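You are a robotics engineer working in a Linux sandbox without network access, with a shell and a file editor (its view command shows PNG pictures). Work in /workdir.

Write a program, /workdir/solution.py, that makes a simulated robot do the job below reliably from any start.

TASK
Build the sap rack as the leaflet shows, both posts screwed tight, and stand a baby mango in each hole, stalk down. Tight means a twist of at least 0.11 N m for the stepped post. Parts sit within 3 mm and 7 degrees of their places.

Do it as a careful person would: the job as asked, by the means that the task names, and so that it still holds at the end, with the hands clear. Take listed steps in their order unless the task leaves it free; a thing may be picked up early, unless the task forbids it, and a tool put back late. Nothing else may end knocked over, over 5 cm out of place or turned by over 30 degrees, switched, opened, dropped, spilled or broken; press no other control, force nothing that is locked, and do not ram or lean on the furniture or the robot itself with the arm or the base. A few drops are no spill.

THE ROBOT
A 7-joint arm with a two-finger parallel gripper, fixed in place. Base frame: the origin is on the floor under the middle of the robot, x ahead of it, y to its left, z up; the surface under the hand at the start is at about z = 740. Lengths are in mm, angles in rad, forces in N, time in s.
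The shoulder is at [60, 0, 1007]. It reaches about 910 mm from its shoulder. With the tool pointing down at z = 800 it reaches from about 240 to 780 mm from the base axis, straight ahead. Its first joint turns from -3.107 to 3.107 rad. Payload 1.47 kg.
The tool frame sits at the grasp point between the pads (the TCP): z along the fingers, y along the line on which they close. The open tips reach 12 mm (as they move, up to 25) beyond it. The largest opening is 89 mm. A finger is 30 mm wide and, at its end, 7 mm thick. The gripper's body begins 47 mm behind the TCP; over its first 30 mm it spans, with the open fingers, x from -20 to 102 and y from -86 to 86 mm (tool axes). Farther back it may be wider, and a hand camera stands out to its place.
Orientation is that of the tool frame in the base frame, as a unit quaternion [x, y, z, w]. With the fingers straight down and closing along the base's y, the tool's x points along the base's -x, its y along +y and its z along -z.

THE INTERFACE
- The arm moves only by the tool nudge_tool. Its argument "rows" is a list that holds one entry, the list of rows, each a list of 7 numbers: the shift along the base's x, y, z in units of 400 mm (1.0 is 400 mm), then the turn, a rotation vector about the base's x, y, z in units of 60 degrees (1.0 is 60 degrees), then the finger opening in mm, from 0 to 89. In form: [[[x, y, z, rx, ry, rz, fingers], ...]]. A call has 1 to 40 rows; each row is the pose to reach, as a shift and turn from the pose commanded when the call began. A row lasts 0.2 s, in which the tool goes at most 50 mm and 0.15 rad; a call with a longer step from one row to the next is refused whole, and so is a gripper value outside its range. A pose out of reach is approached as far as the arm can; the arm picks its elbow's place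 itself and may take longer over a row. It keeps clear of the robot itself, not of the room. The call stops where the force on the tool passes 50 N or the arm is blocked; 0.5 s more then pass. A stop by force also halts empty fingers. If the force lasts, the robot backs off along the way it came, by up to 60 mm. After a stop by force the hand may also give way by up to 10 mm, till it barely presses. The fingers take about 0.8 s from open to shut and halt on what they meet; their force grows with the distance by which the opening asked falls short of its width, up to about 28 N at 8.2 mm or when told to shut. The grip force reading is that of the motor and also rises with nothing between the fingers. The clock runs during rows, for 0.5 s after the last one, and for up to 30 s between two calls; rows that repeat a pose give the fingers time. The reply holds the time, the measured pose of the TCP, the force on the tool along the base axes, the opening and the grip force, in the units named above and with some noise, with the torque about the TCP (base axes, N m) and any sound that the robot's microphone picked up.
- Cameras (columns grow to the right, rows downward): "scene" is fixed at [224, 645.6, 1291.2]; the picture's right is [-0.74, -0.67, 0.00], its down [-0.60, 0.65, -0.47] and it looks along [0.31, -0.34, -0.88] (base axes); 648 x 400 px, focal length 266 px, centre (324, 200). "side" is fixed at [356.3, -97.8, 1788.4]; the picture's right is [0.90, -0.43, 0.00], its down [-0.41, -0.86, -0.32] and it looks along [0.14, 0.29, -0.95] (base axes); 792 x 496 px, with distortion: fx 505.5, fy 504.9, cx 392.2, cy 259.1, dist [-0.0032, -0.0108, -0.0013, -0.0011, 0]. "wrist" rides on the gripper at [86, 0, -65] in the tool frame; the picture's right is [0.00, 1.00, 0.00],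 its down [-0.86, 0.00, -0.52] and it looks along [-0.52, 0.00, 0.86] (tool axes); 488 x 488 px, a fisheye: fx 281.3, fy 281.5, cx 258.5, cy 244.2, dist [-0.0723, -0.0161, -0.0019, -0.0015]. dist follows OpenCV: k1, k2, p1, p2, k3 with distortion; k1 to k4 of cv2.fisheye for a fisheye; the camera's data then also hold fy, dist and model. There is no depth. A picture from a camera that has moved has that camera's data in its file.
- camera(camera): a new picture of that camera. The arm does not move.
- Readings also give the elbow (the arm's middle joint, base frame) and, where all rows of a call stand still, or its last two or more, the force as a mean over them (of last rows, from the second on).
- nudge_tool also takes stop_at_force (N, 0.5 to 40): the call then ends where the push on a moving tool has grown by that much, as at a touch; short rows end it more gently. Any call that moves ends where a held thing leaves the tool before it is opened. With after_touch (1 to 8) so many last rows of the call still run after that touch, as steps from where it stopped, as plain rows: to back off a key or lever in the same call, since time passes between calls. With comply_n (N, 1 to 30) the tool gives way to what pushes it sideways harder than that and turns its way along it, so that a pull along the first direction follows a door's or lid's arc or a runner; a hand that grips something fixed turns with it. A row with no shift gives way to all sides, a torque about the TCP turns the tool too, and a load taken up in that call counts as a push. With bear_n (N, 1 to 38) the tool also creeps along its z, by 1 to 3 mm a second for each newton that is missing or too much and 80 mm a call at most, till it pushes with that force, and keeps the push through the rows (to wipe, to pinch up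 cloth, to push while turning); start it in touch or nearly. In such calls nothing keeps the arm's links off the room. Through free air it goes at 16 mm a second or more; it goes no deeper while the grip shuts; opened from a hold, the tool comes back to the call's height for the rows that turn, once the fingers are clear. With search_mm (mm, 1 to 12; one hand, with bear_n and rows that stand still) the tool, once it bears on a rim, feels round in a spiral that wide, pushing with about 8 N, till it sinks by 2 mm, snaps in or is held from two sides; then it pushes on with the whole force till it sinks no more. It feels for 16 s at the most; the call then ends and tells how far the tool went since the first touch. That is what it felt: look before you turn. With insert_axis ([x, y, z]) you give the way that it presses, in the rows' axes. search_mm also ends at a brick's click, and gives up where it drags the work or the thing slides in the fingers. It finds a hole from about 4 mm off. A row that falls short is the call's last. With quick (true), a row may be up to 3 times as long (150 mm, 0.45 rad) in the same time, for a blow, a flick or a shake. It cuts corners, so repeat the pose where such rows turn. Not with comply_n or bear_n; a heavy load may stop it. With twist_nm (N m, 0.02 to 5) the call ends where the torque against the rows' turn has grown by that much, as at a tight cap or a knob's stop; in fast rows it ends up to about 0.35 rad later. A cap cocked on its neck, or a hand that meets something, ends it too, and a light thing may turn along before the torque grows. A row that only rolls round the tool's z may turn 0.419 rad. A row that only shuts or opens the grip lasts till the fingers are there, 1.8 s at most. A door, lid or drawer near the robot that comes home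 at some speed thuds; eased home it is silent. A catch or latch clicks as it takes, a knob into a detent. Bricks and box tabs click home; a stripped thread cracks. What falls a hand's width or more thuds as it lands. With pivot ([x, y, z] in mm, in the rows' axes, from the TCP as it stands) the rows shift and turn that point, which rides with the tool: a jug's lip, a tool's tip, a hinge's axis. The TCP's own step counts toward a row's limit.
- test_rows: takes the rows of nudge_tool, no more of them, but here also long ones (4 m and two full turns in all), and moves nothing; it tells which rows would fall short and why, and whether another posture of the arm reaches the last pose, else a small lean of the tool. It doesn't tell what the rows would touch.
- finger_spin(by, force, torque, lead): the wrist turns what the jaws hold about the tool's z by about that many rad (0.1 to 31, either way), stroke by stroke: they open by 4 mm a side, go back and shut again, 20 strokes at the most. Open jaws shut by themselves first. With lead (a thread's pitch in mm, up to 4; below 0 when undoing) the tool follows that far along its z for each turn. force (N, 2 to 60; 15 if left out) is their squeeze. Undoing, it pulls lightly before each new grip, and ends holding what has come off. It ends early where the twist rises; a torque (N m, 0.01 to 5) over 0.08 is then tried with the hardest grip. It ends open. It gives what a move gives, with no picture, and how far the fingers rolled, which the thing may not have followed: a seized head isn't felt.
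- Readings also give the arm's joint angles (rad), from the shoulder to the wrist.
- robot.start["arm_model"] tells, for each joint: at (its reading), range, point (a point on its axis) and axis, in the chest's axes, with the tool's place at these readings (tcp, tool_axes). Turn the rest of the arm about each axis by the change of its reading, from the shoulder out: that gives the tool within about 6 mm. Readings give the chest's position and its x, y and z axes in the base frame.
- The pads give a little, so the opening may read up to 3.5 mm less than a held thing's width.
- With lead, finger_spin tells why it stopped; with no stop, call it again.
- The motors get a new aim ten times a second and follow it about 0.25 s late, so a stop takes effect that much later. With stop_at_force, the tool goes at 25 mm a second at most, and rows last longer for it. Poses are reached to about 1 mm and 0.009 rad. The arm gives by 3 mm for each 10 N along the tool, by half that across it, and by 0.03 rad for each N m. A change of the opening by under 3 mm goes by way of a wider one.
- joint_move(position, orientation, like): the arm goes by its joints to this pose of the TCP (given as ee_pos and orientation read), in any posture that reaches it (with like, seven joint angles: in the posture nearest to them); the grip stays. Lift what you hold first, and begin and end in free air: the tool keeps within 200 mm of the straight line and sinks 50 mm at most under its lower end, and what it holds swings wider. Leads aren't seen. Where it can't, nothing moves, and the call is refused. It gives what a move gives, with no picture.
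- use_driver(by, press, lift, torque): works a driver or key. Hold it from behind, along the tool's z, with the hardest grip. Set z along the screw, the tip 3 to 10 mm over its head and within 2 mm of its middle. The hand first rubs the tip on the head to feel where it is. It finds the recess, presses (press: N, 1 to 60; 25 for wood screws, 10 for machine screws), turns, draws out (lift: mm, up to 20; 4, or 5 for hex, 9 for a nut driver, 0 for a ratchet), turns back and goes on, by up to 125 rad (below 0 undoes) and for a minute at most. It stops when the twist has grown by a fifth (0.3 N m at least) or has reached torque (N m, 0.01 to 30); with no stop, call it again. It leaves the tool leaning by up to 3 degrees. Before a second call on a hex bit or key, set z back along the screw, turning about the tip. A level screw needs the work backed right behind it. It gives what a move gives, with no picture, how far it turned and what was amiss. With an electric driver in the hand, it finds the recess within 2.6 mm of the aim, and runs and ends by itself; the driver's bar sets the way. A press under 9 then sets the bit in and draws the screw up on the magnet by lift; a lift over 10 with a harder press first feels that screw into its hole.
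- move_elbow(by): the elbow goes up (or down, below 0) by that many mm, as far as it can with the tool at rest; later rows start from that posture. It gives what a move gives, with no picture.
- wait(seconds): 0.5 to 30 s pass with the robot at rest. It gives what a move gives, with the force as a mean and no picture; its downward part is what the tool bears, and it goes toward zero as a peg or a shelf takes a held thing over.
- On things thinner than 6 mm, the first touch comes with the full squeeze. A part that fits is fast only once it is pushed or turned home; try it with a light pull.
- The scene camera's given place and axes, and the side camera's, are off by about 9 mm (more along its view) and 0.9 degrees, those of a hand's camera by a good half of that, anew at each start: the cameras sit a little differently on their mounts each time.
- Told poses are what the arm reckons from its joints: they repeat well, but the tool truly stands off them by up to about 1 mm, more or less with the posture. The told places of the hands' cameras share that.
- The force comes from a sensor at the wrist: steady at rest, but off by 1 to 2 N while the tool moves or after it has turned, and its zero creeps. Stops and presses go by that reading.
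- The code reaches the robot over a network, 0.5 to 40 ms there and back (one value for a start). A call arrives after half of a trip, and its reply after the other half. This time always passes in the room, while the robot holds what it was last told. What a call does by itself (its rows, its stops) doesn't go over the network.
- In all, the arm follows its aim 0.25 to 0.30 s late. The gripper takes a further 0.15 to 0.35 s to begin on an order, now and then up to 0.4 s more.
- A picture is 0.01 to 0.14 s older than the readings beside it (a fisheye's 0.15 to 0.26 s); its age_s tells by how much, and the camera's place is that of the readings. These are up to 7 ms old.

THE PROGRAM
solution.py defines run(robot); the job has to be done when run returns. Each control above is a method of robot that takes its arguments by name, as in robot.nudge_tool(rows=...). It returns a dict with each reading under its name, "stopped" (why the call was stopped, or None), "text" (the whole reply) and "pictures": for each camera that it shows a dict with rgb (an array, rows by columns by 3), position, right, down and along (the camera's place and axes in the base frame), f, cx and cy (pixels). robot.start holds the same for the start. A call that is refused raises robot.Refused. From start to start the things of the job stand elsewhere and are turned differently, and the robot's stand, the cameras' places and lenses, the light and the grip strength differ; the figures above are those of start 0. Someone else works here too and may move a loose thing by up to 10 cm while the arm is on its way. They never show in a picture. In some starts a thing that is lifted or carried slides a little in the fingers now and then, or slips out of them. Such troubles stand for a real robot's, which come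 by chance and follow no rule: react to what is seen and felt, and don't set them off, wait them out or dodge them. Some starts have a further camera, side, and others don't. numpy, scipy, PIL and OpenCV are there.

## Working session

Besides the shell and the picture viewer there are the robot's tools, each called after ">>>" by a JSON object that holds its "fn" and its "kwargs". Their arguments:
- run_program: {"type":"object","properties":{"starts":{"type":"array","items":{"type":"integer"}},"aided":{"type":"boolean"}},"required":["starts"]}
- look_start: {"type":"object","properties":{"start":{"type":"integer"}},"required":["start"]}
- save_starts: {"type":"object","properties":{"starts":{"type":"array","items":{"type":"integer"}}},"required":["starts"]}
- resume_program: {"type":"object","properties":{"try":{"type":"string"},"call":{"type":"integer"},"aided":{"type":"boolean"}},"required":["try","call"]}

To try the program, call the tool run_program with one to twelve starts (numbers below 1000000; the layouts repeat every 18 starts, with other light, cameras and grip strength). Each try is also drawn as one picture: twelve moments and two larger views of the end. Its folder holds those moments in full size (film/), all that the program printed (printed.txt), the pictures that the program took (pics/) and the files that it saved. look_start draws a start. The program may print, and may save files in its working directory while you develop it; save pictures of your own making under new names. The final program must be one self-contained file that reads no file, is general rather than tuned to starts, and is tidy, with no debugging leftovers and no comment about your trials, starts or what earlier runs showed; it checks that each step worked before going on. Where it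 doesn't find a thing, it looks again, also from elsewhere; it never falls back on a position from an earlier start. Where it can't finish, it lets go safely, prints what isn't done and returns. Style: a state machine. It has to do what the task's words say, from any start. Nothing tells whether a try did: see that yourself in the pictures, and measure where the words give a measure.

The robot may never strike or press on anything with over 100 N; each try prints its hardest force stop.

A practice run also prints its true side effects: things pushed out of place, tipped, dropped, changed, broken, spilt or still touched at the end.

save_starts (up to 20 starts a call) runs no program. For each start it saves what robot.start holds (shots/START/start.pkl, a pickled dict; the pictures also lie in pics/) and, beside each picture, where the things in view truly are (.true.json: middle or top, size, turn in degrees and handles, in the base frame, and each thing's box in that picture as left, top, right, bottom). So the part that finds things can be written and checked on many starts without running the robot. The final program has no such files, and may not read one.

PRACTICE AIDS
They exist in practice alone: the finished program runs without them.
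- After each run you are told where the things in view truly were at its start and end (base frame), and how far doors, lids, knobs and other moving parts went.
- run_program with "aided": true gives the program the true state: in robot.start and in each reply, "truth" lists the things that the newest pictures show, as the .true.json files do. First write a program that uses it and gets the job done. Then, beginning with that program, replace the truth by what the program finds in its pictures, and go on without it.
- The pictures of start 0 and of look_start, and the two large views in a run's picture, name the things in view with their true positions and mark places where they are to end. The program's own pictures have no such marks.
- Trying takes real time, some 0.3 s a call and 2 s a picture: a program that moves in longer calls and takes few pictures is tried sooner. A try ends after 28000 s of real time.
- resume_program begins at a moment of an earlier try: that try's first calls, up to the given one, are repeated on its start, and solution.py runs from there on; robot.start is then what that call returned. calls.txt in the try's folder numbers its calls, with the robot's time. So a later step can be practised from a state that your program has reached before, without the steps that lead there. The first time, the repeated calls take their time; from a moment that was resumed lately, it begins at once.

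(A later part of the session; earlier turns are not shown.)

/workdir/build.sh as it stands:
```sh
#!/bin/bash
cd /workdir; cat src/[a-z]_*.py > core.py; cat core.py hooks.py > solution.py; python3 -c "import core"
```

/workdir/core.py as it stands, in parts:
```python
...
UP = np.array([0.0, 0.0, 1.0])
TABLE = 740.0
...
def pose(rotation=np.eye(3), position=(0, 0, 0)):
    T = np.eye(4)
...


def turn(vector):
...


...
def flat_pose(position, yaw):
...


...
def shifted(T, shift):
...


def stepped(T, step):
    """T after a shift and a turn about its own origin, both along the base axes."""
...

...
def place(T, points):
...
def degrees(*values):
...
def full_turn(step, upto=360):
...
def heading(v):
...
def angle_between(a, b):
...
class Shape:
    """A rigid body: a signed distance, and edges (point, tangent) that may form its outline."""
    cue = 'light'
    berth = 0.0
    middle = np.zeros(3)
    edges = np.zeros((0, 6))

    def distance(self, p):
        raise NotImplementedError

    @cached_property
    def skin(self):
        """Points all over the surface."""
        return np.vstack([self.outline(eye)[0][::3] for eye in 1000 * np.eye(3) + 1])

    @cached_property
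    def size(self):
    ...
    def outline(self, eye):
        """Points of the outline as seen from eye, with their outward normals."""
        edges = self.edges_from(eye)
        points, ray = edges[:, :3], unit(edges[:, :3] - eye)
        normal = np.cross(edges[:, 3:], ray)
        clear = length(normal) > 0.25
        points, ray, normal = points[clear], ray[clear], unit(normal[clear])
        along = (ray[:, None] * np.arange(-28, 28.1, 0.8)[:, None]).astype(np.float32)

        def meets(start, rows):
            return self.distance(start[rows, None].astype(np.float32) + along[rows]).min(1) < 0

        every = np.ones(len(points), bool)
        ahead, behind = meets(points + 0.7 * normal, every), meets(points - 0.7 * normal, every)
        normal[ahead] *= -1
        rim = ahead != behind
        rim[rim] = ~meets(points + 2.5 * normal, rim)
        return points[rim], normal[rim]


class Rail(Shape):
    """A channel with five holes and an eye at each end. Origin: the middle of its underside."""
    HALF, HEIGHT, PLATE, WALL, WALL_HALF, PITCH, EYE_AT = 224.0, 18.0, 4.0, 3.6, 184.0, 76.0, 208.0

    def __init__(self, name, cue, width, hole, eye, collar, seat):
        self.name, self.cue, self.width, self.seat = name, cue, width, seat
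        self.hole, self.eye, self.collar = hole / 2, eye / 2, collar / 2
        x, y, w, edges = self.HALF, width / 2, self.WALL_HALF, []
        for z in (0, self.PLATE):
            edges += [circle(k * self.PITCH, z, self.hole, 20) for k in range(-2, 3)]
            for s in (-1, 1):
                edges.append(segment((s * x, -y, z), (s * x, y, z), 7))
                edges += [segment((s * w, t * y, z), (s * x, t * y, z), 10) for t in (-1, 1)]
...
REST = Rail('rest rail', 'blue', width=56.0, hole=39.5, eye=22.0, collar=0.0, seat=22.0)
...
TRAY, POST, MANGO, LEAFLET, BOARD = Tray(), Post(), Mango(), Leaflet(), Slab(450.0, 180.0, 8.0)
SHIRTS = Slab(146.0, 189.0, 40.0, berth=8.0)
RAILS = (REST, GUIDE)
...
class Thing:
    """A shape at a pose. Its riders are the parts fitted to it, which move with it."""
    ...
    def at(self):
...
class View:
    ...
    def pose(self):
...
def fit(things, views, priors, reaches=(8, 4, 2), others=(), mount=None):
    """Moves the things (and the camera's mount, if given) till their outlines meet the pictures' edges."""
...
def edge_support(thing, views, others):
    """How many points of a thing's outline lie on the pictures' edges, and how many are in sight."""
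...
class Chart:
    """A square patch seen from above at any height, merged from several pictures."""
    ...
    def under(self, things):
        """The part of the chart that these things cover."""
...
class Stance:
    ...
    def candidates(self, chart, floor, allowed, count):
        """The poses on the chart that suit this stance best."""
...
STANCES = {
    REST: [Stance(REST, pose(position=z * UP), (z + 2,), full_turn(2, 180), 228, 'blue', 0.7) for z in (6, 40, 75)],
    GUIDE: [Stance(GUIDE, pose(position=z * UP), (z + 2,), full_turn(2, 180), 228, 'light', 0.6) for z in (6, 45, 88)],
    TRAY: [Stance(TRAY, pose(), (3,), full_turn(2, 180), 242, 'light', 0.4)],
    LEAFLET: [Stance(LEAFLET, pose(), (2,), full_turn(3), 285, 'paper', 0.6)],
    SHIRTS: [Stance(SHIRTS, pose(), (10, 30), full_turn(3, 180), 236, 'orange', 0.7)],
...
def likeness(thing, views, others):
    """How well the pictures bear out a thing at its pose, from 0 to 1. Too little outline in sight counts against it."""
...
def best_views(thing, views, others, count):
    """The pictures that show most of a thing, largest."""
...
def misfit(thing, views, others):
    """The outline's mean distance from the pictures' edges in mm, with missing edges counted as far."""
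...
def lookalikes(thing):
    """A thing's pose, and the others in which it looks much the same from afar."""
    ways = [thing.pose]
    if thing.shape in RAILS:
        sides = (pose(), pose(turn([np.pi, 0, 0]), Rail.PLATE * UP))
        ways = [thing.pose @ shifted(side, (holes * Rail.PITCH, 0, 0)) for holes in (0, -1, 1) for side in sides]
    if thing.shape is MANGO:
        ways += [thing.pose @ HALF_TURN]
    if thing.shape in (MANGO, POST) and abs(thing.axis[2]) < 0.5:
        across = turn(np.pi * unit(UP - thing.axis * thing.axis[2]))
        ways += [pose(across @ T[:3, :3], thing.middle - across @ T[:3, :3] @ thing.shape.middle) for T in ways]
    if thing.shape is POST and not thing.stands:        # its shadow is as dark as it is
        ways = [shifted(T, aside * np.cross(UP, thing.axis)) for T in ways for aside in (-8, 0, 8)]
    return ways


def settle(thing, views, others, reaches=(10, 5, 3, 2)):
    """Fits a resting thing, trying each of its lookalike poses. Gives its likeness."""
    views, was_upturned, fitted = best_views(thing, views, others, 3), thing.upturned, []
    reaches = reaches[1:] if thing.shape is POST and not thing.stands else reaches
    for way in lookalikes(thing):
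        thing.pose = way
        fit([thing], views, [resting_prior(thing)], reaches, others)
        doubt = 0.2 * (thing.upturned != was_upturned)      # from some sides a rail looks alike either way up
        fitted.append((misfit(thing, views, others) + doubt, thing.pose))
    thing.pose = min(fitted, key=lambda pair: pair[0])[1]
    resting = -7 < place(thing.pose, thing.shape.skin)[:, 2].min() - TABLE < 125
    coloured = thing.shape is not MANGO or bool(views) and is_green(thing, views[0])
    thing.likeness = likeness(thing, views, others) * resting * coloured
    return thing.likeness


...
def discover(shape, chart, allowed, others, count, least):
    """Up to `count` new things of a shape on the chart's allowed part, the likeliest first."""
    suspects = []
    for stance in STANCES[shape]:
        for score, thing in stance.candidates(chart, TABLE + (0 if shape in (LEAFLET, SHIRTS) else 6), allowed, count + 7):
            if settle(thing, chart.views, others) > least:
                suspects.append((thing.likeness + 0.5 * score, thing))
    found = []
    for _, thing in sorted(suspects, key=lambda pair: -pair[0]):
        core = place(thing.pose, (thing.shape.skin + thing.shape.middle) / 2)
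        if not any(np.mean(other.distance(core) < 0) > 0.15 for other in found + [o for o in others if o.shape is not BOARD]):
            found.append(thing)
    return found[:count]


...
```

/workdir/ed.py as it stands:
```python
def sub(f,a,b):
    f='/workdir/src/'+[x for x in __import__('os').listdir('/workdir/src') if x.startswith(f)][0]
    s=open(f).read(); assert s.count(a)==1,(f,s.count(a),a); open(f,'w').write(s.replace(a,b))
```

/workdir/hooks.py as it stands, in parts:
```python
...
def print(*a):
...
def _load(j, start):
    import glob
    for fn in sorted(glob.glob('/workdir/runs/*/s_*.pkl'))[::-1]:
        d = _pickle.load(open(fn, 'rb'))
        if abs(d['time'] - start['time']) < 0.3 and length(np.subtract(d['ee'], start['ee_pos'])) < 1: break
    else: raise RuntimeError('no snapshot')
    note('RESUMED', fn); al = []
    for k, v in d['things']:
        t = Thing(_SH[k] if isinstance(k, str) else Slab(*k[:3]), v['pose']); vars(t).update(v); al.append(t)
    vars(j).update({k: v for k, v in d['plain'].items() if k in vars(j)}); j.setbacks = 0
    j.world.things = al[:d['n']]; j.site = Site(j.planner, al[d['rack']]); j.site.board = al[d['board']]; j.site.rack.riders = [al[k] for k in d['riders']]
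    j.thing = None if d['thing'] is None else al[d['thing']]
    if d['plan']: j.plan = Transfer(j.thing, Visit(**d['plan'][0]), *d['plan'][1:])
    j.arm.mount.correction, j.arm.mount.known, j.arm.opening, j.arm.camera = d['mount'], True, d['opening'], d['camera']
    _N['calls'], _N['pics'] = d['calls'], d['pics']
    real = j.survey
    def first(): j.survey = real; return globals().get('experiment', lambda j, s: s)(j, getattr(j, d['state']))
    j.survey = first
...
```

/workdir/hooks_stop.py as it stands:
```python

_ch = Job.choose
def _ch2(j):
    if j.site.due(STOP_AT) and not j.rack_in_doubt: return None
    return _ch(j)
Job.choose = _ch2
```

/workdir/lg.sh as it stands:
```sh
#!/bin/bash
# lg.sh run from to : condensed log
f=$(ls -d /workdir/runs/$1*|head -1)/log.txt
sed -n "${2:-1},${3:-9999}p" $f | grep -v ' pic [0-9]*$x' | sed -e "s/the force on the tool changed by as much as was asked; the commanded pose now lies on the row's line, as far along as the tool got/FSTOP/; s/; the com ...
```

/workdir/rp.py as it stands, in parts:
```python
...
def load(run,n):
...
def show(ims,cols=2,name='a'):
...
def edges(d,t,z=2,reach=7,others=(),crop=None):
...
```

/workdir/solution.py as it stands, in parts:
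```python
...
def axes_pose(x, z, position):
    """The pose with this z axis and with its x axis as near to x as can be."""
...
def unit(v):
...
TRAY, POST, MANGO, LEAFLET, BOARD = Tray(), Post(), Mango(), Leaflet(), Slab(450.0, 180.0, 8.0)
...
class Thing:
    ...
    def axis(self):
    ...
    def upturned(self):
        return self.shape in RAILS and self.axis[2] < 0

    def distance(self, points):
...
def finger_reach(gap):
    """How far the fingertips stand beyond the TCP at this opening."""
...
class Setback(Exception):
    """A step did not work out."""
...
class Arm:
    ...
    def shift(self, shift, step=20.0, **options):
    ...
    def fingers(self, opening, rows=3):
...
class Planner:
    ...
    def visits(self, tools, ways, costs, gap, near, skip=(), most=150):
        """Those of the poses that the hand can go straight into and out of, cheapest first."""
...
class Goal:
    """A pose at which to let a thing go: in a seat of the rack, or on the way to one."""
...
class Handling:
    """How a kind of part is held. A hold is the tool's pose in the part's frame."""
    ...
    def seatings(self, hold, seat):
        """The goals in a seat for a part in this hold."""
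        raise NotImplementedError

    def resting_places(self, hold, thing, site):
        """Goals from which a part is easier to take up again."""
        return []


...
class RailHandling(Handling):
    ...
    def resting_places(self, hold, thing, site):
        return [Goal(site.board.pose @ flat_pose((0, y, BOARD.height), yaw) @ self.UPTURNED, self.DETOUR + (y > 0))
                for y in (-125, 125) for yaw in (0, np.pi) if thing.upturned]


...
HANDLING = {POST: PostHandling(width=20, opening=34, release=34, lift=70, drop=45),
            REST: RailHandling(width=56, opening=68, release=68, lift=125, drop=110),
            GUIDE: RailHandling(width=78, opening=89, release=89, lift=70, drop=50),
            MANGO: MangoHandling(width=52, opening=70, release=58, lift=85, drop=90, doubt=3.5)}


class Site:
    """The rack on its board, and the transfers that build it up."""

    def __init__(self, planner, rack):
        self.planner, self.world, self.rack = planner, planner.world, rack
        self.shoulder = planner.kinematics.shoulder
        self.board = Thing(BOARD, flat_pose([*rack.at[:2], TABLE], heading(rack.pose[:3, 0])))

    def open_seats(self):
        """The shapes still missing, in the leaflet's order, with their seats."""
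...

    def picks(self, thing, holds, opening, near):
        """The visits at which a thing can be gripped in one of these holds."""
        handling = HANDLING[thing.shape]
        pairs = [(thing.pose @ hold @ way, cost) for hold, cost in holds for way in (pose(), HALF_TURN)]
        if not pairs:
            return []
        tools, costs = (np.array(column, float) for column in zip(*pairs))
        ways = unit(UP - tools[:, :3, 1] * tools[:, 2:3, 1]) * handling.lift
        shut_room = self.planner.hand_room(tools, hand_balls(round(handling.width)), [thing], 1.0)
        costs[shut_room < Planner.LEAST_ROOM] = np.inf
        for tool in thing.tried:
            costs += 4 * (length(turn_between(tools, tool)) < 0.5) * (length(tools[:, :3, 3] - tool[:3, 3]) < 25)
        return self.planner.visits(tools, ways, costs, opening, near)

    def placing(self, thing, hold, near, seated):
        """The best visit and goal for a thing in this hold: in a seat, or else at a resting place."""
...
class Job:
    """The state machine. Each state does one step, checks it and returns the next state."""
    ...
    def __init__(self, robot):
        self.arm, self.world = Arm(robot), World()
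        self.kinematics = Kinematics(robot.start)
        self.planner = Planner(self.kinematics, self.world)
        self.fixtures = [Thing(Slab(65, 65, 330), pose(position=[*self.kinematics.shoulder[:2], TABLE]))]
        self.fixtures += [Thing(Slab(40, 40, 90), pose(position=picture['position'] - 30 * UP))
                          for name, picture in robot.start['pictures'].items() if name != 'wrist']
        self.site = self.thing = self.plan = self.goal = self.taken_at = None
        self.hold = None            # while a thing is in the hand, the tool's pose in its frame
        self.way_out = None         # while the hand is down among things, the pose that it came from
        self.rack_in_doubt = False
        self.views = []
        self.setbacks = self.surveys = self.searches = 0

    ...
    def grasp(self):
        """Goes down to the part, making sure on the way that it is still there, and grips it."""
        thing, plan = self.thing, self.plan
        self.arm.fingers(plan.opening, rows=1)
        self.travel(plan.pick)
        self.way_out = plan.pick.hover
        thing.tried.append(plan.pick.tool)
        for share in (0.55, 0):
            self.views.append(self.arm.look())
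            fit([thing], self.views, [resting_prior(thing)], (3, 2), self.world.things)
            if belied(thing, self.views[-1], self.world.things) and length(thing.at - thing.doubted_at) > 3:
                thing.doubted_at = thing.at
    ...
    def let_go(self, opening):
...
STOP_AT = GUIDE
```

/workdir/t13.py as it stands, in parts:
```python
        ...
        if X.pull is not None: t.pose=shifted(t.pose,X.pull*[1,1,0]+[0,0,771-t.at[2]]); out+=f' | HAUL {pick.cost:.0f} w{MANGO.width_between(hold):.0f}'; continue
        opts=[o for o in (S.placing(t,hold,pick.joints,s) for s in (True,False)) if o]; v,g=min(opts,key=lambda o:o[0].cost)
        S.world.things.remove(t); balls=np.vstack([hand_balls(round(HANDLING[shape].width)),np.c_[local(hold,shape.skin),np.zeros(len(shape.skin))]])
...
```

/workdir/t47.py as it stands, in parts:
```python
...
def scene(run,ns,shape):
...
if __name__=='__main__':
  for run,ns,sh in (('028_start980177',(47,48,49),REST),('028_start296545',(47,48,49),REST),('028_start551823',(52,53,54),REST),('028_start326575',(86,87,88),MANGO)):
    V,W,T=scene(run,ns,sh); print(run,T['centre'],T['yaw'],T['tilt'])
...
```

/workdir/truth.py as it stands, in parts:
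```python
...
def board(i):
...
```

View /workdir/v/a.png

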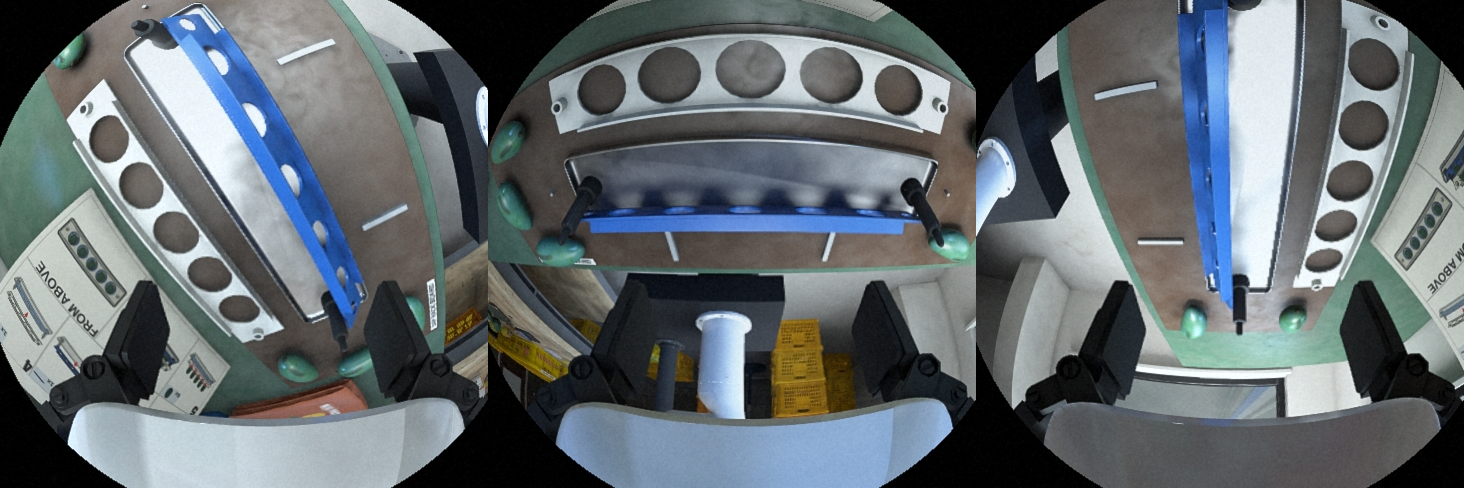

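```bash
cd /workdir; cat > t52.py <<'E'
from t47 import *
def rolled(T,a): return T@pose(position=6*UP)@pose(turn([a,0,0]))@pose(position=-6*UP)
V,W,T=scene('031_start551823',(70,71,72),REST); print(T)
ch=Chart(V,T['centre'],REST.size+260,3)
for st in STANCES[REST]:
  for s,t in st.candidates(ch,746,~ch.under([w for w in W if w.shape is MANGO]),2):
    p=t.pose; print(p[:3,3],'%.2f'%s,np.degrees(heading(p[:3,0])))
    for a in degrees(0,45,-45,90,-90,135,-135,180):
        t.pose=rolled(p,a); t0=time.time()
        for r in ((16,10),(5,3,2)): fit([t],V,[(t.pose,np.diag(1/np.array([25,25,15,.3,.3,.4])))],r,W)
        print('   ',round(np.degrees(a)),place(t.pose,(0,0,9)),'tilt %.0f lk %.2f mis %.2f %.1fs'%(np.degrees(angle_between(t.axis,UP)),likeness(t,V,W),misfit(t,V,W),time.time()-t0))
E
python3 t52.py
```

```text
{'name': 'rest rail', 'centre': [428.0, -55.0, 785.0], 'size': [448.0, 56.0, 18.0], 'yaw': 90.0, 'tilt': 59, 'foot_top_z': [756.0, 814.0]}
[ 431.6 -126.4  752. ] 0.28 88.0
    0 [ 434.8 -127.8  764.6] tilt 40 lk 0.19 mis 1.69 0.3s
    45 [ 431.3 -130.3  748.4] tilt 47 lk 0.33 mis 1.45 0.2s
    -45 [ 427.5 -131.1  782.6] tilt 59 lk 0.51 mis 1.12 0.2s
    90 [ 445.3 -128.1  766.4] tilt 83 lk 0.33 mis 1.40 0.2s
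    -90 [ 433.7 -118.9  779.8] tilt 75 lk 0.33 mis 1.43 0.2s
    135 [ 436.3 -131.7  778.4] tilt 99 lk 0.25 mis 1.58 0.2s
    -135 [ 441.9 -126.5  751. ] tilt 164 lk 0.17 mis 1.74 0.2s
    180 [ 433.5 -128.5  751.1] tilt 138 lk 0.10 mis 1.85 0.2s
[431.6  26.6 752. ] 0.27 89.99999999999999
    0 [434.7   0.  757.9] tilt 5 lk 0.12 mis 1.80 0.2s
    45 [434.8  23.7 770.7] tilt 56 lk 0.24 mis 1.59 0.3s
    -45 [429.6  34.6 762.6] tilt 53 lk 0.32 mis 1.43 0.2s
    90 [440.5  28.1 780.4] tilt 92 lk 0.39 mis 1.33 0.3s
    -90 [421.4  17.7 739.2] tilt 102 lk 0.46 mis 1.22 0.2s
    135 [430.9   9.9 777.8] tilt 114 lk 0.33 mis 1.47 0.2s
    -135 [435.7  25.5 744.1] tilt 141 lk 0.35 mis 1.44 0.2s
    180 [436.2  24.2 728.9] tilt 156 lk 0.20 mis 1.80 0.2s
[434.6 -57.4 786. ] 0.30 89.99999999999999
    0 [432.9 -55.1 797.2] tilt 44 lk 0.40 mis 1.32 0.3s
    45 [429.8 -60.3 806. ] tilt 58 lk 0.19 mis 1.68 0.2s
    -45 [428.  -55.  782.6] tilt 59 lk 0.69 mis 0.84 0.2s
    90 [444.1 -59.9 790.5] tilt 85 lk 0.34 mis 1.44 0.2s
    -90 [437.6 -42.1 825. ] tilt 98 lk 0.38 mis 1.35 0.2s
    135 [427.9 -73.2 782.7] tilt 121 lk 0.47 mis 1.18 0.2s
    -135 [429.6 -57.6 809.8] tilt 121 lk 0.24 mis 1.59 0.2s
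    180 [425.7 -55.8 776.3] tilt 159 lk 0.18 mis 1.69 0.2s
[434.6   8.6 786. ] 0.24 88.0
    0 [434.6  17.2 798.5] tilt 44 lk 0.34 mis 1.41 0.2s
    45 [430.1   6.9 807.4] tilt 59 lk 0.19 mis 1.68 0.2s
    -45 [428.4  20.8 782.6] tilt 59 lk 0.55 mis 1.06 0.2s
    90 [443.5  -2.1 800.1] tilt 85 lk 0.32 mis 1.43 0.2s
    -90 [437.6  18.5 828. ] tilt 98 lk 0.36 mis 1.37 0.2s
    135 [432.6  -2.4 795.1] tilt 133 lk 0.33 mis 1.44 0.2s
    -135 [430.    5.7 809.8] tilt 121 lk 0.23 mis 1.62 0.2s
    180 [430.2   4.7 783. ] tilt 125 lk 0.28 mis 1.54 0.2s
[440.6   5.6 821. ] 0.17 88.0
    0 [437.5  13.7 822.8] tilt 9 lk 0.16 mis 1.74 0.2s
    45 [437.7  18.1 827.6] tilt 82 lk 0.40 mis 1.31 0.2s
    -45 [430.3 -11.2 804.8] tilt 65 lk 0.26 mis 1.54 0.2s
    90 [442.4  14.3 830.5] tilt 92 lk 0.40 mis 1.32 0.3s
    -90 [437.6   7.9 827.3] tilt 98 lk 0.37 mis 1.36 0.3s
    135 [428.4   2.6 782.9] tilt 121 lk 0.47 mis 1.19 0.2s
    -135 [429.3   7.5 823.9] tilt 118 lk 0.26 mis 1.52 0.2s
    180 [435.6   1.2 818.8] tilt 177 lk 0.17 mis 1.71 0.2s
[416.6 125.6 821. ] 0.17 94.0
    0 [429.8 125.9 826.5] tilt 62 lk 0.21 mis 1.66 0.2s
    45 [429.9 125.4 823.4] tilt 62 lk 0.23 mis 1.63 0.2s
    -45 [418.2 137.4 828.9] tilt 44 lk 0.14 mis 1.77 0.2s
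    90 [427.4 125.1 818.6] tilt 89 lk 0.18 mis 1.70 0.2s
    -90 [413.8 128.5 811.3] tilt 85 lk 0.16 mis 1.74 0.2s
    135 [423.9 128.2 826.6] tilt 116 lk 0.18 mis 1.73 0.2s
    -135 [427.5 123.4 824. ] tilt 126 lk 0.24 mis 1.56 0.2s
    180 [425.1 123.  819.1] tilt 134 lk 0.22 mis 1.65 0.2s
```

```bash
cd /workdir; cat > t53.py <<'E'
from t47 import *
def rolled(T,a): return T@pose(position=6*UP)@pose(turn([a,0,0]))@pose(position=-6*UP)
V,W,T=scene('031_start551823',(70,71,72),REST); D=[load('031_start551823',n) for n in (70,71,72)]
t=Thing(REST,rolled(flat_pose([434.6,-57.4,786],np.pi/2),-0.8))
for r in ((16,10),(5,3,2)): fit([t],V,[(t.pose,np.diag(1/np.array([25,25,15,.3,.3,.4])))],r,W)
for v in V: print(edge_support(t,[v],W))
show([edges(d,t,z=2,reach=4,others=W,crop=(t.at,330)) for d in D[:2]],2)
E
python3 t53.py
```

```text
(np.float32(169.38947), 186)
(np.float32(76.131035), 143)
(np.float32(86.19269), 152)
```

View /workdir/v/a.png

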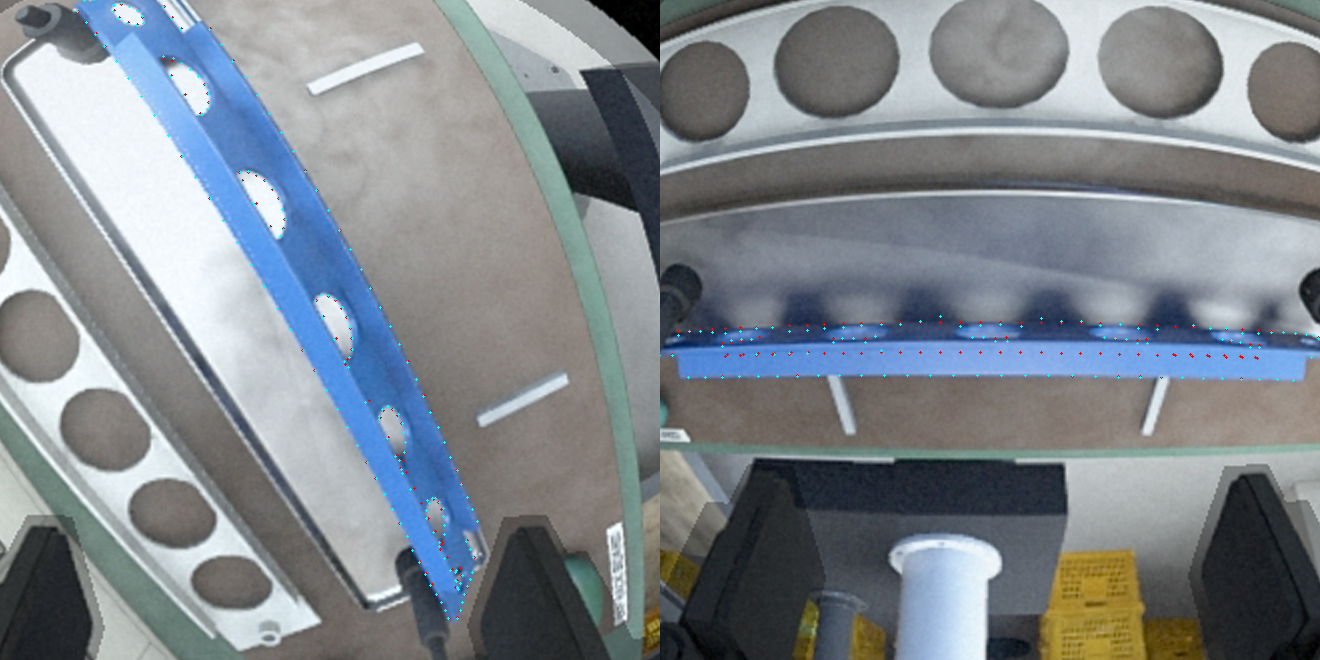

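```bash
cd /workdir; cat > e7.py <<'E'
from ed import sub
sub('b','''    edges = np.zeros((0, 6))

''','''    edges = np.zeros((0, 6))
    depths = np.arange(-28, 28.1, 0.8)      # where along a line of sight the body may hide an edge

''')
sub('b','''ray[:, None] * np.arange(-28, 28.1, 0.8)[:, None]''','''ray[:, None] * self.depths[:, None]''')
sub('b','''224.0, 18.0, 4.0, 3.6, 184.0, 76.0, 208.0
''','''224.0, 18.0, 4.0, 3.6, 184.0, 76.0, 208.0
    depths = np.r_[np.arange(-94, -28, 3.0), Shape.depths, np.arange(31, 95, 3.0)]
''')
sub('d','''        sides = (pose(), pose(turn([np.pi, 0, 0]), Rail.PLATE * UP))
        ways = [thing.pose @ shifted(side, (holes * Rail.PITCH, 0, 0)) for holes in (0, -1, 1) for side in sides]
''','''        ways = [thing.pose @ pose(turn([roll, 0, 0]), (holes * Rail.PITCH, 0, 2)) @ pose(position=-2 * UP)
                for holes in (0, -1, 1) for roll in full_turn(45)]
''')
sub('d','''    if thing.shape is POST and not thing.stands:        # its''','''        if thing.shape is MANGO and thing.at[2] > TABLE + 70:       # on the rack it may dip into a hole
            ways = [stepped(T, np.r_[0, 0, 0, dip * np.cross(UP, thing.axis)]) for T in ways for dip in (0, -0.8, 0.8)]
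    if thing.shape is POST and not thing.stands:        # its''')
sub('d','''    views, was_upturned, fitted = best_views(thing, views, others, 3), thing.upturned, []
''','''    views, axis, fitted = best_views(thing, views, others, 3), thing.axis, []
''')
sub('d','''        doubt = 0.2 * (thing.upturned != was_upturned)      # from some sides a rail looks alike either way up
        fitted.append((misfit(thing, views, others) + doubt, thing.pose))
''','''        doubt = 0.2 * (thing.shape in RAILS and thing.axis @ axis < 0)      # from some sides a rail looks alike either way up
        fitted.append((misfit(thing, views, others) + doubt, thing.pose))
        if thing.shape in RAILS and fitted[-1][0] < 0.5:
            break
''')
sub('d','''        for score, thing in stance.candidates(chart, TABLE + (0 if shape in (LEAFLET, SHIRTS) else 6), allowed, count + 7):
''','''        for score, thing in stance.candidates(chart, floor, allowed, count + (1 if shape in RAILS else 7)):
''')
sub('d','''    suspects = []
''','''    suspects, floor = [], TABLE + (0 if shape in (LEAFLET, SHIRTS) else 6)
''')
E
python3 e7.py; ./build.sh; sed -i "s/  for run,ns,sh in ((/  for run,ns,sh in (('031_start551823',(70,71,72),REST),(/" t47.py; python3 t47.py
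```

```text
031_start551823 [428.0, -55.0, 785.0] 90.0 59
   [ 431.6 -126.4  752. ] 0.28 -> [428.  -55.  782.6] tilt 59 lk 0.92 5.4s
   [431.6  26.6 752. ] 0.27 -> [428.  -55.  782.6] tilt 59 lk 0.92 3.6s
   [434.6 -57.4 786. ] 0.30 -> [428.  -55.  782.8] tilt 59 lk 0.93 1.7s
   [434.6   8.6 786. ] 0.24 -> [428.  -55.  782.8] tilt 59 lk 0.93 2.7s
   [440.6   5.6 821. ] 0.17 -> [437.2 -68.3 827. ] tilt 98 lk 0.46 4.2s
   [416.6 125.6 821. ] 0.17 -> [430.3 197.1 828.7] tilt 102 lk 0.36 4.0s
028_start980177 [457.0, 91.0, 816.0] -90.0 9
   [424.6 109.6 752. ] 0.15 -> [428.6 115.2 749.4] tilt 44 lk 0.00 4.7s
   [427.6 172.6 752. ] 0.14 -> [431.4  97.9 745.1] tilt 53 lk 0.00 4.1s
   [445.6  88.6 786. ] 0.33 -> [455.7  91.1 814.6] tilt 9 lk 0.95 0.3s
   [448.6 166.6 786. ] 0.30 -> [455.7  91.1 814.6] tilt 9 lk 0.95 1.9s
   [460.6  88.6 821. ] 0.48 -> [455.7  91.1 814.7] tilt 9 lk 0.95 0.3s
   [457.6  16.6 821. ] 0.41 -> [455.7  91.1 814.7] tilt 9 lk 0.95 3.2s
028_start296545 [441.0, 353.0, 814.0] -45.0 11
   [444.6 353.6 752. ] 0.16 -> [383.8 424.6 745. ] tilt 33 lk 0.00 5.2s
   [480.6 293.6 752. ] 0.15 -> [426.  331.2 757. ] tilt 86 lk 0.00 5.6s
   [441.6 353.6 786. ] 0.31 -> [441.2 352.5 812.6] tilt 11 lk 0.92 0.4s
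   [492.6 299.6 786. ] 0.27 -> [441.2 352.5 812.6] tilt 11 lk 0.92 4.1s
   [441.6 353.6 821. ] 0.45 -> [441.2 352.5 812.7] tilt 11 lk 0.92 0.4s
   [387.6 407.6 821. ] 0.41 -> [441.2 352.5 812.6] tilt 11 lk 0.92 2.5s
028_start551823 [381.0, -62.0, 769.0] -91.0 171
   [378.6 -61.4 752. ] 0.47 -> [381.3 -62.2 767.6] tilt 171 lk 0.97 6.3s
   [378.6  16.6 752. ] 0.43 -> [381.3 -62.2 767.6] tilt 171 lk 0.97 4.6s
   [384.6 -64.4 786. ] 0.49 -> [381.3 -62.2 767.7] tilt 171 lk 0.97 5.1s
   [384.6  10.6 786. ] 0.44 -> [381.3 -62.2 767.6] tilt 171 lk 0.97 4.9s
   [384.6  -4.4 821. ] 0.23 -> [381.5  -6.6 830.4] tilt 85 lk 0.26 5.1s
   [381.6 -64.4 821. ] 0.22 -> [388.9   6.1 833.8] tilt 81 lk 0.22 5.6s
028_start326575 [415.0, 319.0, 857.0] 151.0 49
   [519.4 156.4 769.5] 0.37 -> [520.8 167.5 769. ] tilt 98 lk 0.00 0.2s
   [450.4 228.4 769.5] 0.30 -> [442.4 242.1 768.2] tilt 87 lk 0.00 0.4s
   [414.4 318.4 856. ] 0.52 -> [414.8 318.1 855.4] tilt 84 lk 0.70 1.6s
   [447.4 294.4 856. ] 0.36 -> [439.1 296.7 858.4] tilt 91 lk 0.30 1.6s
```

```bash
cd /workdir; grep -n "HANDLING\|Transfer(\|self.picks(\|placing(" src/*.py | cut -c1-190
```

```text
src/g_parts.py:164:HANDLING = {POST: PostHandling(width=20, opening=34, release=34, lift=70, drop=45),
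src/g_parts.py:191:        handling = HANDLING[thing.shape]
src/g_parts.py:203:    def placing(self, thing, hold, near, seated):
src/g_parts.py:205:        handling = HANDLING[thing.shape]
src/g_parts.py:225:        handling = HANDLING[thing.shape]
src/g_parts.py:227:        picks = [] if best else self.picks(thing, handling.holds(thing), handling.opening, near)
src/g_parts.py:237:                placing = self.placing(thing, hold, pick.joints, seated)
src/g_parts.py:239:                    best = Transfer(thing, pick, hold, handling.opening, pick.cost + placing[0].cost)
src/g_parts.py:247:        plans = [Transfer(mango, pick, inverse(mango.pose) @ pick.tool, opening, pick.cost + extra)
src/g_parts.py:248:                 for opening, extra in ((60, 0), (53, 2)) for pick in self.picks(mango, holds, opening, near)[:1]]
src/g_parts.py:253:        handling, end = HANDLING[rail.shape], Rail.WALL_HALF + 2
src/g_parts.py:254:        for pick in self.picks(rail, handling.holds(rail, (-end, end)), handling.opening, near):
src/g_parts.py:262:                return Transfer(rail, pick, inverse(rail.pose) @ pick.tool, handling.opening, pick.cost, stages=(hung, leaning, laid))
src/g_parts.py:282:        inward, opening = unit((self.shoulder - thing.at) * [1, 1, 0]), min(HANDLING[thing.shape].opening + 28, 86)
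src/g_parts.py:284:        for pick in self.picks(thing, HANDLING[thing.shape].tugs(thing), opening, near)[:10]:
src/g_parts.py:289:                    return Transfer(thing, pick, hold, opening, pick.cost + 3 * Handling.DETOUR, pull)
src/h_job.py:294:        return self.arm.squeeze > 2.5 and self.arm.gap > 0.6 * HANDLING[self.thing.shape].width
src/h_job.py:333:        if max(length(seen.at - thing.at), 35 * length(turn_between(thing.pose, seen.pose))) > HANDLING[thing.shape].doubt:
src/h_job.py:343:            options = [self.site.placing(thing, planned, self.arm.joints, seated) for seated in (True, False)]
src/h_job.py:407:        self.let_go(HANDLING[self.thing.shape].opening)
src/h_job.py:430:        self.let_go(HANDLING[POST].opening)
src/h_job.py:439:        self.let_go(HANDLING[self.thing.shape].release)
```

```bash
cd /workdir; cat > e7.py <<'E'
from ed import sub
sub('d','''        if thing.shape is MANGO and thing.at[2] > TABLE + 70:       # on the rack it may dip into a hole
            ways = [stepped(T, np.r_[0, 0, 0, dip * np.cross(UP, thing.axis)]) for T in ways for dip in (0, -0.8, 0.8)]
''','')
sub('g','''        """The goals in a seat for a part in this hold."""
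        raise NotImplementedError
''','''        """The goals in a seat for a part in this hold."""
        return []
''')
sub('g','''        """Goals from which a part is easier to take up again."""
        return []
''','''        """Goals from which a part is easier to take up again."""
        raise NotImplementedError
''')
sub('g','''        return [Goal(site.board.pose @ flat_pose((0, y, BOARD.height), yaw) @ self.UPTURNED, self.DETOUR + (y > 0))
                for y in (-125, 125) for yaw in (0, np.pi) if thing.upturned]
''','''        return site.beside_rack(self.UPTURNED) if thing.upturned else []


class EdgeHandling(Handling):
    """For a rail that has fallen onto a long edge: it is lifted by the upper one and laid down nearly flat."""
    SLOPE = 0.5

    def holds(self, thing):
        upper, top = np.sign(thing.pose[2, 1]), thing.shape.width / 2 + finger_reach(self.width)
        return [(axes_pose([1, 0, 0], [0, -upper, 0], (x, upper * (top - depth), Rail.HEIGHT / 2)), abs(x) / 15 + (18 - depth) / 4)
                for x in (0, -38, 38) for depth in (18, 12)]

    def resting_places(self, hold, thing, site):
        return site.beside_rack(pose(turn([-hold[1, 2] * self.SLOPE, 0, 0]), thing.shape.width / 2 * np.sin(self.SLOPE) * UP))
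''')
sub('g','''release=58, lift=85, drop=90, doubt=3.5)}
''','''release=58, lift=85, drop=90, doubt=3.5)}
ON_EDGE = EdgeHandling(width=18, opening=32, release=32, lift=125, drop=70)


def handling_of(thing):
    return ON_EDGE if thing.shape in RAILS and abs(thing.axis[2]) < 0.75 else HANDLING[thing.shape]


def way_up(tools):
    """The steepest direction that leads straight out from between the open fingers."""
    return unit(UP - tools[..., :3, 1] * tools[..., 2:3, 1])
''')
sub('g','''    def picks(self, thing, holds, opening, near):
        """The visits at which a thing can be gripped in one of these holds."""
        handling = HANDLING[thing.shape]
''','''    def beside_rack(self, rest):
        """Goals for a rail along either side of the rack."""
        return [Goal(self.board.pose @ flat_pose((0, y, BOARD.height), yaw) @ rest, Handling.DETOUR + (y > 0))
                for y in (-125, 125) for yaw in (0, np.pi)]

    def picks(self, thing, holds, opening, near):
        """The visits at which a thing can be gripped in one of these holds."""
        handling = handling_of(thing)
''')
sub('g','''        ways = unit(UP - tools[:, :3, 1] * tools[:, 2:3, 1]) * handling.lift
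''','')
sub('g','''visits(tools, ways, costs, opening, near)''','''visits(tools, way_up(tools) * handling.lift, costs, opening, near)''')
sub('g','''    def placing(self, thing, hold, near, seated):
        """The best visit and goal for a thing in this hold: in a seat, or else at a resting place."""
        handling = HANDLING[thing.shape]
''','''    def placing(self, thing, handling, hold, near, seated):
        """The best visit and goal for a thing in this hold: in a seat, or else at a resting place."""
''')
sub('g','''        handling = HANDLING[thing.shape]
        best = self.end''','''        handling = handling_of(thing)
        best = self.end''')
sub('g','self.placing(thing, hold,','self.placing(thing, handling, hold,')
sub('b','''self.shape in RAILS and self.axis[2] < 0
''','''self.shape in RAILS and self.axis[2] < -0.75
''')
sub('h','self.site = self.thing = self.plan =','self.site = self.thing = self.handling = self.plan =')
sub('h','''        thing, plan = self.thing, self.plan
''','''        thing, plan, self.handling = self.thing, self.plan, handling_of(self.thing)
''')
sub('h','0.6 * HANDLING[self.thing.shape].width','0.6 * self.handling.width')
sub('h','> HANDLING[thing.shape].doubt','> self.handling.doubt')
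sub('h','placing(thing, planned,','placing(thing, self.handling, planned,')
sub('h','''        self.let_go(HANDLING[self.thing.shape].opening)''','''        self.way_out = shifted(self.arm.pose, way_up(self.arm.pose) * self.handling.drop)
        self.let_go(self.handling.opening)''')
sub('h','HANDLING[POST].opening','self.handling.opening')
sub('h','HANDLING[self.thing.shape].release','self.handling.release')
E
python3 e7.py; sed -i "s/^    j.thing = None if d\['thing'\] is None else al\[d\['thing'\]\]/&; j.handling = j.thing and handling_of(j.thing)/" hooks.py; sed -i 's/S.placing(t,hold/S.placing(t,HANDLING[shape],hold/' t13.py; ./build.sh; (cat hooks_stop.py; echo "STOP_AT = GUIDE") >> solution.py; ls runs/031*/s_* | head -8
```

```text
runs/031_start551823/s_0291.pkl
runs/031_start551823/s_0315.pkl
runs/031_start551823/s_0333.pkl
runs/031_start551823/s_0336.pkl
runs/031_start551823/s_0365.pkl
runs/031_start551823/s_0384.pkl
runs/031_start551823/s_0404.pkl
runs/031_start551823/s_0429.pkl
```

>>> {"fn": "resume_program", "kwargs": {"try": "031_start551823", "call": 336, "aided": true}}

```text
start 551823: the program ran to its end; ended at 727 s after 0 calls; force stops 0; side effects: rack low is still touched; picture: runs/032_start551823/film.png
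truly, at the start (base frame, mm): rest rail middle [345.0, -60.0, 765.0], turned -90.0 degrees; guide rail middle [590.0, -60.0, 765.0], turned -90.0 degrees; baby mango middle [577.0, 278.0, 771.0], turned -82.0 degrees; baby mango middle [457.0, 327.0, 771.0], turned 5.0 degrees; baby mango middle [347.0, 263.0, 771.0], turned 82.0 degrees; baby mango middle [568.0, -398.0, 771.0], turned 95.0 degrees; baby mango middle [368.0, -403.0, 771.0], turned -102.0 degrees; stepped post middle [286.0, 151.0, 799.0], turned 5.0 degrees; stepped post middle [482.0, -479.0, 799.0], turned -50.0 degrees
truly, at the end (base frame, mm): rest rail middle [440.0, -63.0, 883.0], turned -91.0 degrees; guide rail middle [590.0, -60.0, 765.0], turned -90.0 degrees; baby mango middle [577.0, 278.0, 771.0], turned -82.0 degrees; baby mango middle [457.0, 327.0, 771.0], turned 5.0 degrees; baby mango middle [347.0, 263.0, 771.0], turned 82.0 degrees; baby mango middle [568.0, -398.0, 771.0], turned 95.0 degrees; baby mango middle [368.0, -403.0, 771.0], turned -102.0 degrees; stepped post middle [461.0, 146.0, 803.0], turned 7.0 degrees; stepped post middle [460.0, -270.0, 803.0], turned 42.0 degrees; drip tray middle [461.0, -62.0, 756.0], turned -90.0 degrees; sap rack board middle [460.0, -60.0, 749.0], turned -90.0 degrees; sap rack leaflet middle [782.0, 19.0, 873.0], turned -96.0 degrees
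CRASH Traceback (most recent call last):
  File "solution.py", line 2139, in run
    if robot.start['time'] > 0.5: _load(j, robot.start)
                                  ~~~~~^^^^^^^^^^^^^^^^
  File "solution.py", line 2117, in _load
    else: raise RuntimeError('no snapshot')
          ^^^^^^^^^^^^^^^^^^^^^^^^^^^^^^^^^
RuntimeError: no snapshot
```

```bash
cd /workdir; W=150 ./lg.sh 032 1 140 | grep -v ' pic \|mango \[\|eaflet\|slab' | sed -n 5,70p
```

```text
 File "solution.py", line 2117, in _load
 else: raise RuntimeError('no snapshot')
 ^^^^^^^^^^^^^^^^^^^^^^^^^^^^^^^^^
RuntimeError: no snapshot

END 0 calls 0 pics 0 setbacks cpu 1
```

```bash
cd /workdir; wc -l runs/031*/calls.txt; sed -n '288,294p;330,340p' runs/031*/calls.txt | tr '\n' ';'; echo; cat runs/032*/calls.txt | tail -3
```

```text
472 runs/031_start551823/calls.txt
288 598.0 s nudge_tool;289 599.1 s nudge_tool;290 600.8 s nudge_tool;291 603.4 s nudge_tool;292 604.6 s nudge_tool;293 606.0 s joint_move;294 607.0 s wait;330 722.9 s nudge_tool;331 724.9 s nudge_tool;332 726.4 s nudge_tool;333 729.2 s nudge_tool;334 730.2 s wait;335 730.2 s camera;336 732.4 s joint_move;337 733.5 s nudge_tool;338 735.2 s nudge_tool;339 736.8 s joint_move;340 737.8 s wait;
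334 725.9 s wait
335 725.9 s camera
336 727.5 s joint_move
```

```bash
cd /workdir; python3 - <<'E'
s=open('hooks.py').read()
s=s.replace("""    for fn in sorted(glob.glob('/workdir/runs/*/s_*.pkl'))[::-1]:
        d = _pickle.load(open(fn, 'rb'))
        if abs""","""    for fn in sorted(glob.glob(globals().get('_SNAP', '/workdir/runs/*/s_*.pkl')))[::-1]:
        d = _pickle.load(open(fn, 'rb'))
        if '_SNAP' in globals() or abs""")
open('hooks.py','w').write(s)
E
./build.sh; (cat hooks_stop.py; echo "STOP_AT = GUIDE; _SNAP='/workdir/runs/031_start551823/s_0336.pkl'") >> solution.py
```

```text
(no output)
```

>>> {"fn": "resume_program", "kwargs": {"try": "031_start551823", "call": 336, "aided": true}}

```text
start 551823: the program ran to its end; ended at 824 s after 47 calls; force stops 0; side effects: none; picture: runs/033_start551823/film.png
truly, at the start (base frame, mm): rest rail middle [345.0, -60.0, 765.0], turned -90.0 degrees; guide rail middle [590.0, -60.0, 765.0], turned -90.0 degrees; baby mango middle [577.0, 278.0, 771.0], turned -82.0 degrees; baby mango middle [457.0, 327.0, 771.0], turned 5.0 degrees; baby mango middle [347.0, 263.0, 771.0], turned 82.0 degrees; baby mango middle [568.0, -398.0, 771.0], turned 95.0 degrees; baby mango middle [368.0, -403.0, 771.0], turned -102.0 degrees; stepped post middle [286.0, 151.0, 799.0], turned 5.0 degrees; stepped post middle [482.0, -479.0, 799.0], turned -50.0 degrees
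truly, at the end (base frame, mm): rest rail middle [461.0, -63.0, 783.0], turned -90.0 degrees; guide rail middle [590.0, -60.0, 765.0], turned -90.0 degrees; baby mango middle [577.0, 278.0, 771.0], turned -82.0 degrees; baby mango middle [457.0, 327.0, 771.0], turned 5.0 degrees; baby mango middle [347.0, 263.0, 771.0], turned 82.0 degrees; baby mango middle [568.0, -398.0, 771.0], turned 95.0 degrees; baby mango middle [368.0, -403.0, 771.0], turned -102.0 degrees; stepped post middle [461.0, 146.0, 803.0], turned 7.0 degrees; stepped post middle [460.0, -270.0, 803.0], turned 42.0 degrees; drip tray middle [461.0, -62.0, 756.0], turned -90.0 degrees; sap rack board middle [460.0, -60.0, 749.0], turned -90.0 degrees; sap rack leaflet middle [782.0, 19.0, 873.0], turned -96.0 degrees
```

```bash
cd /workdir; W=150 ./lg.sh 033 1 140 | grep -v ' pic \|mango \[\|eaflet\|slab' | sed -n 2,70p
```

```text
== recover after #336
 #337 nudge_ t729 [460.2 -61.9 903.1] F[-0.1 0.3 -0.1] g14.8/0.1 
== find_dropped after #337
 #338 nudge_ t731 [460.2 -61.9 903.1] F[-0.1 0.1 0.1] g88.8/0.0 
 #339 joint_ t732 [461.2 -84.2 987.2] F[0. 0.1 0.2] g88.8/0.1 dq0.01 J[-0.2 -0.2 0. 2.2 0. 1.1 1.4] 
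 #342 joint_ t736 [545.4 -62.2 970.6] F[0.2 1. 0. ] g88.8/0.1 dq0.05 J[-0.2 0.3 0.1 1.6 -0.1 1.5 -0.1] 
 #345 joint_ t739 [460.7 21.9 970.7] F[-0.1 0.5 0. ] g88.8/0.1 dq0.02 J[ 0.2 -0.2 0. 2.2 -0.3 1.2 -1.2] 
 mount [-2.5 7. -1.5] [-0.8 -0.6 -0.2]
 p tray [460.7 -62.3 754.2] y-90.3 e-0.0 lk0.76 | err [-0.3 -0.3 -1.8] true y-90 t0
 e rail [590.1 -60.4 763.1] y90.0 e-0.1 lk0.00 | err [ 0.1 -0.4 -1.9] true y-90 t0
 d post [ 459.7 -270.4 801.1] y-89.8 e90.0 lk0.96 | err [-0.3 -0.4 -1.9] true y42 t0
 d post [461.6 145.6 801.3] y-89.8 e90.0 lk0.61 | err [ 0.6 -0.4 -1.7] true y7 t0
 t rail [391. -66.4 769. ] y90.1 e-0.1 lk0.87 | err [-0. -0.4 -1. ] true y-90 t11
 cpu 35s
== choose after #347
== locate after #347
 #348 nudge_ t771 [461. 21.7 970.8] F[-0.2 0.4 -0. ] g88.8/0.1 
 #349 joint_ t772 [392.2 6.7 946.5] F[-0.1 0.1 -0.2] g88.8/0.1 dq0.01 J[ 0.2 -0.4 0. 2.5 -0.3 1.1 -1.2] 
 #352 joint_ t775 [407.1 -66.8 959.9] F[ 0.1 0.9 -0.3] g88.8/0.0 dq0.01 J[-0.2 -0.4 -0. 2.4 -0. 1.1 -0.2] 
 >locate t rail [391.3 -66.6 769. ] y90.2 e-0.1 lk0.93 | err [ 0.3 -0.6 -1. ] true y-90 t11
 plan cost 6.3 slant 0 roll -9 cam True pull None
== grasp after #354
 #355 nudge_ t778 [407. -66.4 959.9] F[0.3 0.5 0. ] g68.0/0.1 
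 #356 joint_ t780 [ 370.9 -104.8 904.6] F[ 0.5 0.4 -0.1] g68.0/0.0 dq0.01 J[-0.4 -0.5 0. 2.8 0.1 0.8 1.2] 
 #359 nudge_ t784 [ 378. -104.2 849.4] F[-0.2 -0.4 0. ] g68.0/0.2 sf5 
 #362 nudge_ t791 [ 389.9 -104.1 781.4] F[0. 0.4 0.2] g68.0/0.1 sf5 
 #363 nudge_ t793 [ 389.5 -104.7 781.3] F[-0.3 0.2 0.6] g56.3/27.8 
 #364 nudge_ t794 [ 387.6 -104.6 795.2] F[-0.2 -0.1 -1.3] g56.3/27.5 sf4.5 
 #365 nudge_ t797 [ 370.2 -105.1 905.5] F[ 0.1 0.3 -1.1] g56.3/27.6 
 >grasp t rail [391.1 -66.4 768.8] y90.2 e-0.1 lk0.93 | err [ 19.1 -0.4 -125.2] true y-90 t11
== carry after #365
 >see_in_hand t rail [371.4 -66.4 892.2] y90.3 e0.1 lk1.00 | err [ 0.4 -0.4 -1.8] true y-90 t11
 inhand [-38.7 -0.1 21.9] [ 2.4 -0.3 0.2]
 #368 joint_ t800 [ 461.5 -101.2 903.9] F[-0.1 -0.2 -1.2] g56.3/28.1 dq0.02 J[-0.3 -0.1 0. 2.3 -0. 0.9 1.3] 
 >see_in_hand t rail [460.3 -62.9 890.9] y89.9 e-0.2 lk0.99 | err [ 0.3 0.1 -2.1] true y-90 t1
 inhand [-38.5 -0.4 22.2] [ 3. -0.1 0.3]
 #371 nudge_ t802 [ 462.2 -100.7 904.2] F[-0.5 -0.2 -1.4] g56.3/27.5 
 goal [460.7 -62.3 772.2] p tray [460.7 -62.3 754.2] y-90.3 e-0.0 lk0.76 | err [-0.3 -0.3 -1.8] true y-90 t0
== slip_on after #371
 #372 nudge_ t803 [ 461.5 -100.5 887.4] F[ 0.5 0.1 -1.6] g56.3/27.5 sf4 
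 #373 nudge_ t804 [ 461.3 -100.6 877.3] F[-0.3 0.1 -0.5] g56.3/27.4 sf4 
 #374 nudge_ t813 [ 461.2 -101.2 794.5] F[ 0.4 0. -0.3] g56.3/27.1 sf2.5 stopped in row 40: FSTOP 
 #375 nudge_ t815 [ 461.2 -101.2 794.5] F[ 0.2 0.1 -0.1] g67.5/0.0 
 #376 nudge_ t817 [ 462.5 -100.9 903.9] F[0. 0. 0.] g67.5/0.1 
== check after #376
 #377 nudge_ t818 [ 462.5 -100.9 903.9] F[ 0.3 0. -0. ] g88.8/0.1 
 #378 joint_ t820 [ 460.1 -197.9 909.9] F[0.6 0.2 0.2] g88.8/0.1 dq0.07 J[-0.4 -0. -0.1 2.2 -0. 0.9 1.1] 
 #381 joint_ t823 [454.1 99. 910. ] F[ 0.1 -0.1 -0.2] g88.8/0.0 dq0.02 J[ 0.1 -0.1 0.1 2.4 0. 0.9 1.3] 
 >check t rail [460.7 -62.7 781.1] y-90.2 e-0.0 lk0.93 | err [-0.3 0.3 -1.9] true y-90 t0
 >rack p tray [460.7 -62.7 754.1] y-90.2 e-0.0 lk0.89 | err [-0.3 -0.7 -1.9] true y-90 t0 local [ 0. -0. 26.] [ 0. -0.]
END 383 calls 80 pics 0 setbacks cpu 39
```

```bash
cd /workdir; cat > hooks_droprail.py <<'E'


# ---- injected rail drops (development only)
_I = {'rng': None, 'kinds': {}}
_aim = Job.aim
def _a(j, view, way):
    _aim(j, view, way)
    sh = j.thing.shape
    if _I['rng'] is None: _I['rng'] = np.random.default_rng(int(view.rgb.sum() * 1000) % 2 ** 31)
    if sh in RAILS and j.goal.seat is not None and _I['kinds'].get(sh, 0) < 2:
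        _I['kinds'][sh] = _I['kinds'].get(sh, 0) + 1
        side = -1 if sh is REST else 1
        off = side * _I['rng'].uniform(5, 60)
        j.arm.shift(off * j.site.rack.pose[:3, 1] + 4 * UP, step=8); j.way_out = None
        print('INJECT', sh.name, round(off))
        o = j.arm.opening
        j.arm.fingers(min(j.arm.gap + 22, 89), rows=4); j.arm.fingers(o, rows=4)
        raise Setback('dropped')
Job.aim = _a
_run = run
def run(robot):
    _r = Job.run
    def r2(j): j.MOST_SETBACKS = 11; return _r(j)
    Job.run = r2
    _run(robot)
E
./build.sh; (cat hooks_stop.py hooks_droprail.py; echo "STOP_AT = MANGO") >> solution.py; python3 -c "
import random
print([18*random.randrange(100,55000)+l for l in (0,1,3,5,7,9,11,15,17,6)])"
```

```text
[769662, 519895, 820659, 232331, 898009, 253629, 237305, 982347, 95399, 13596]
```

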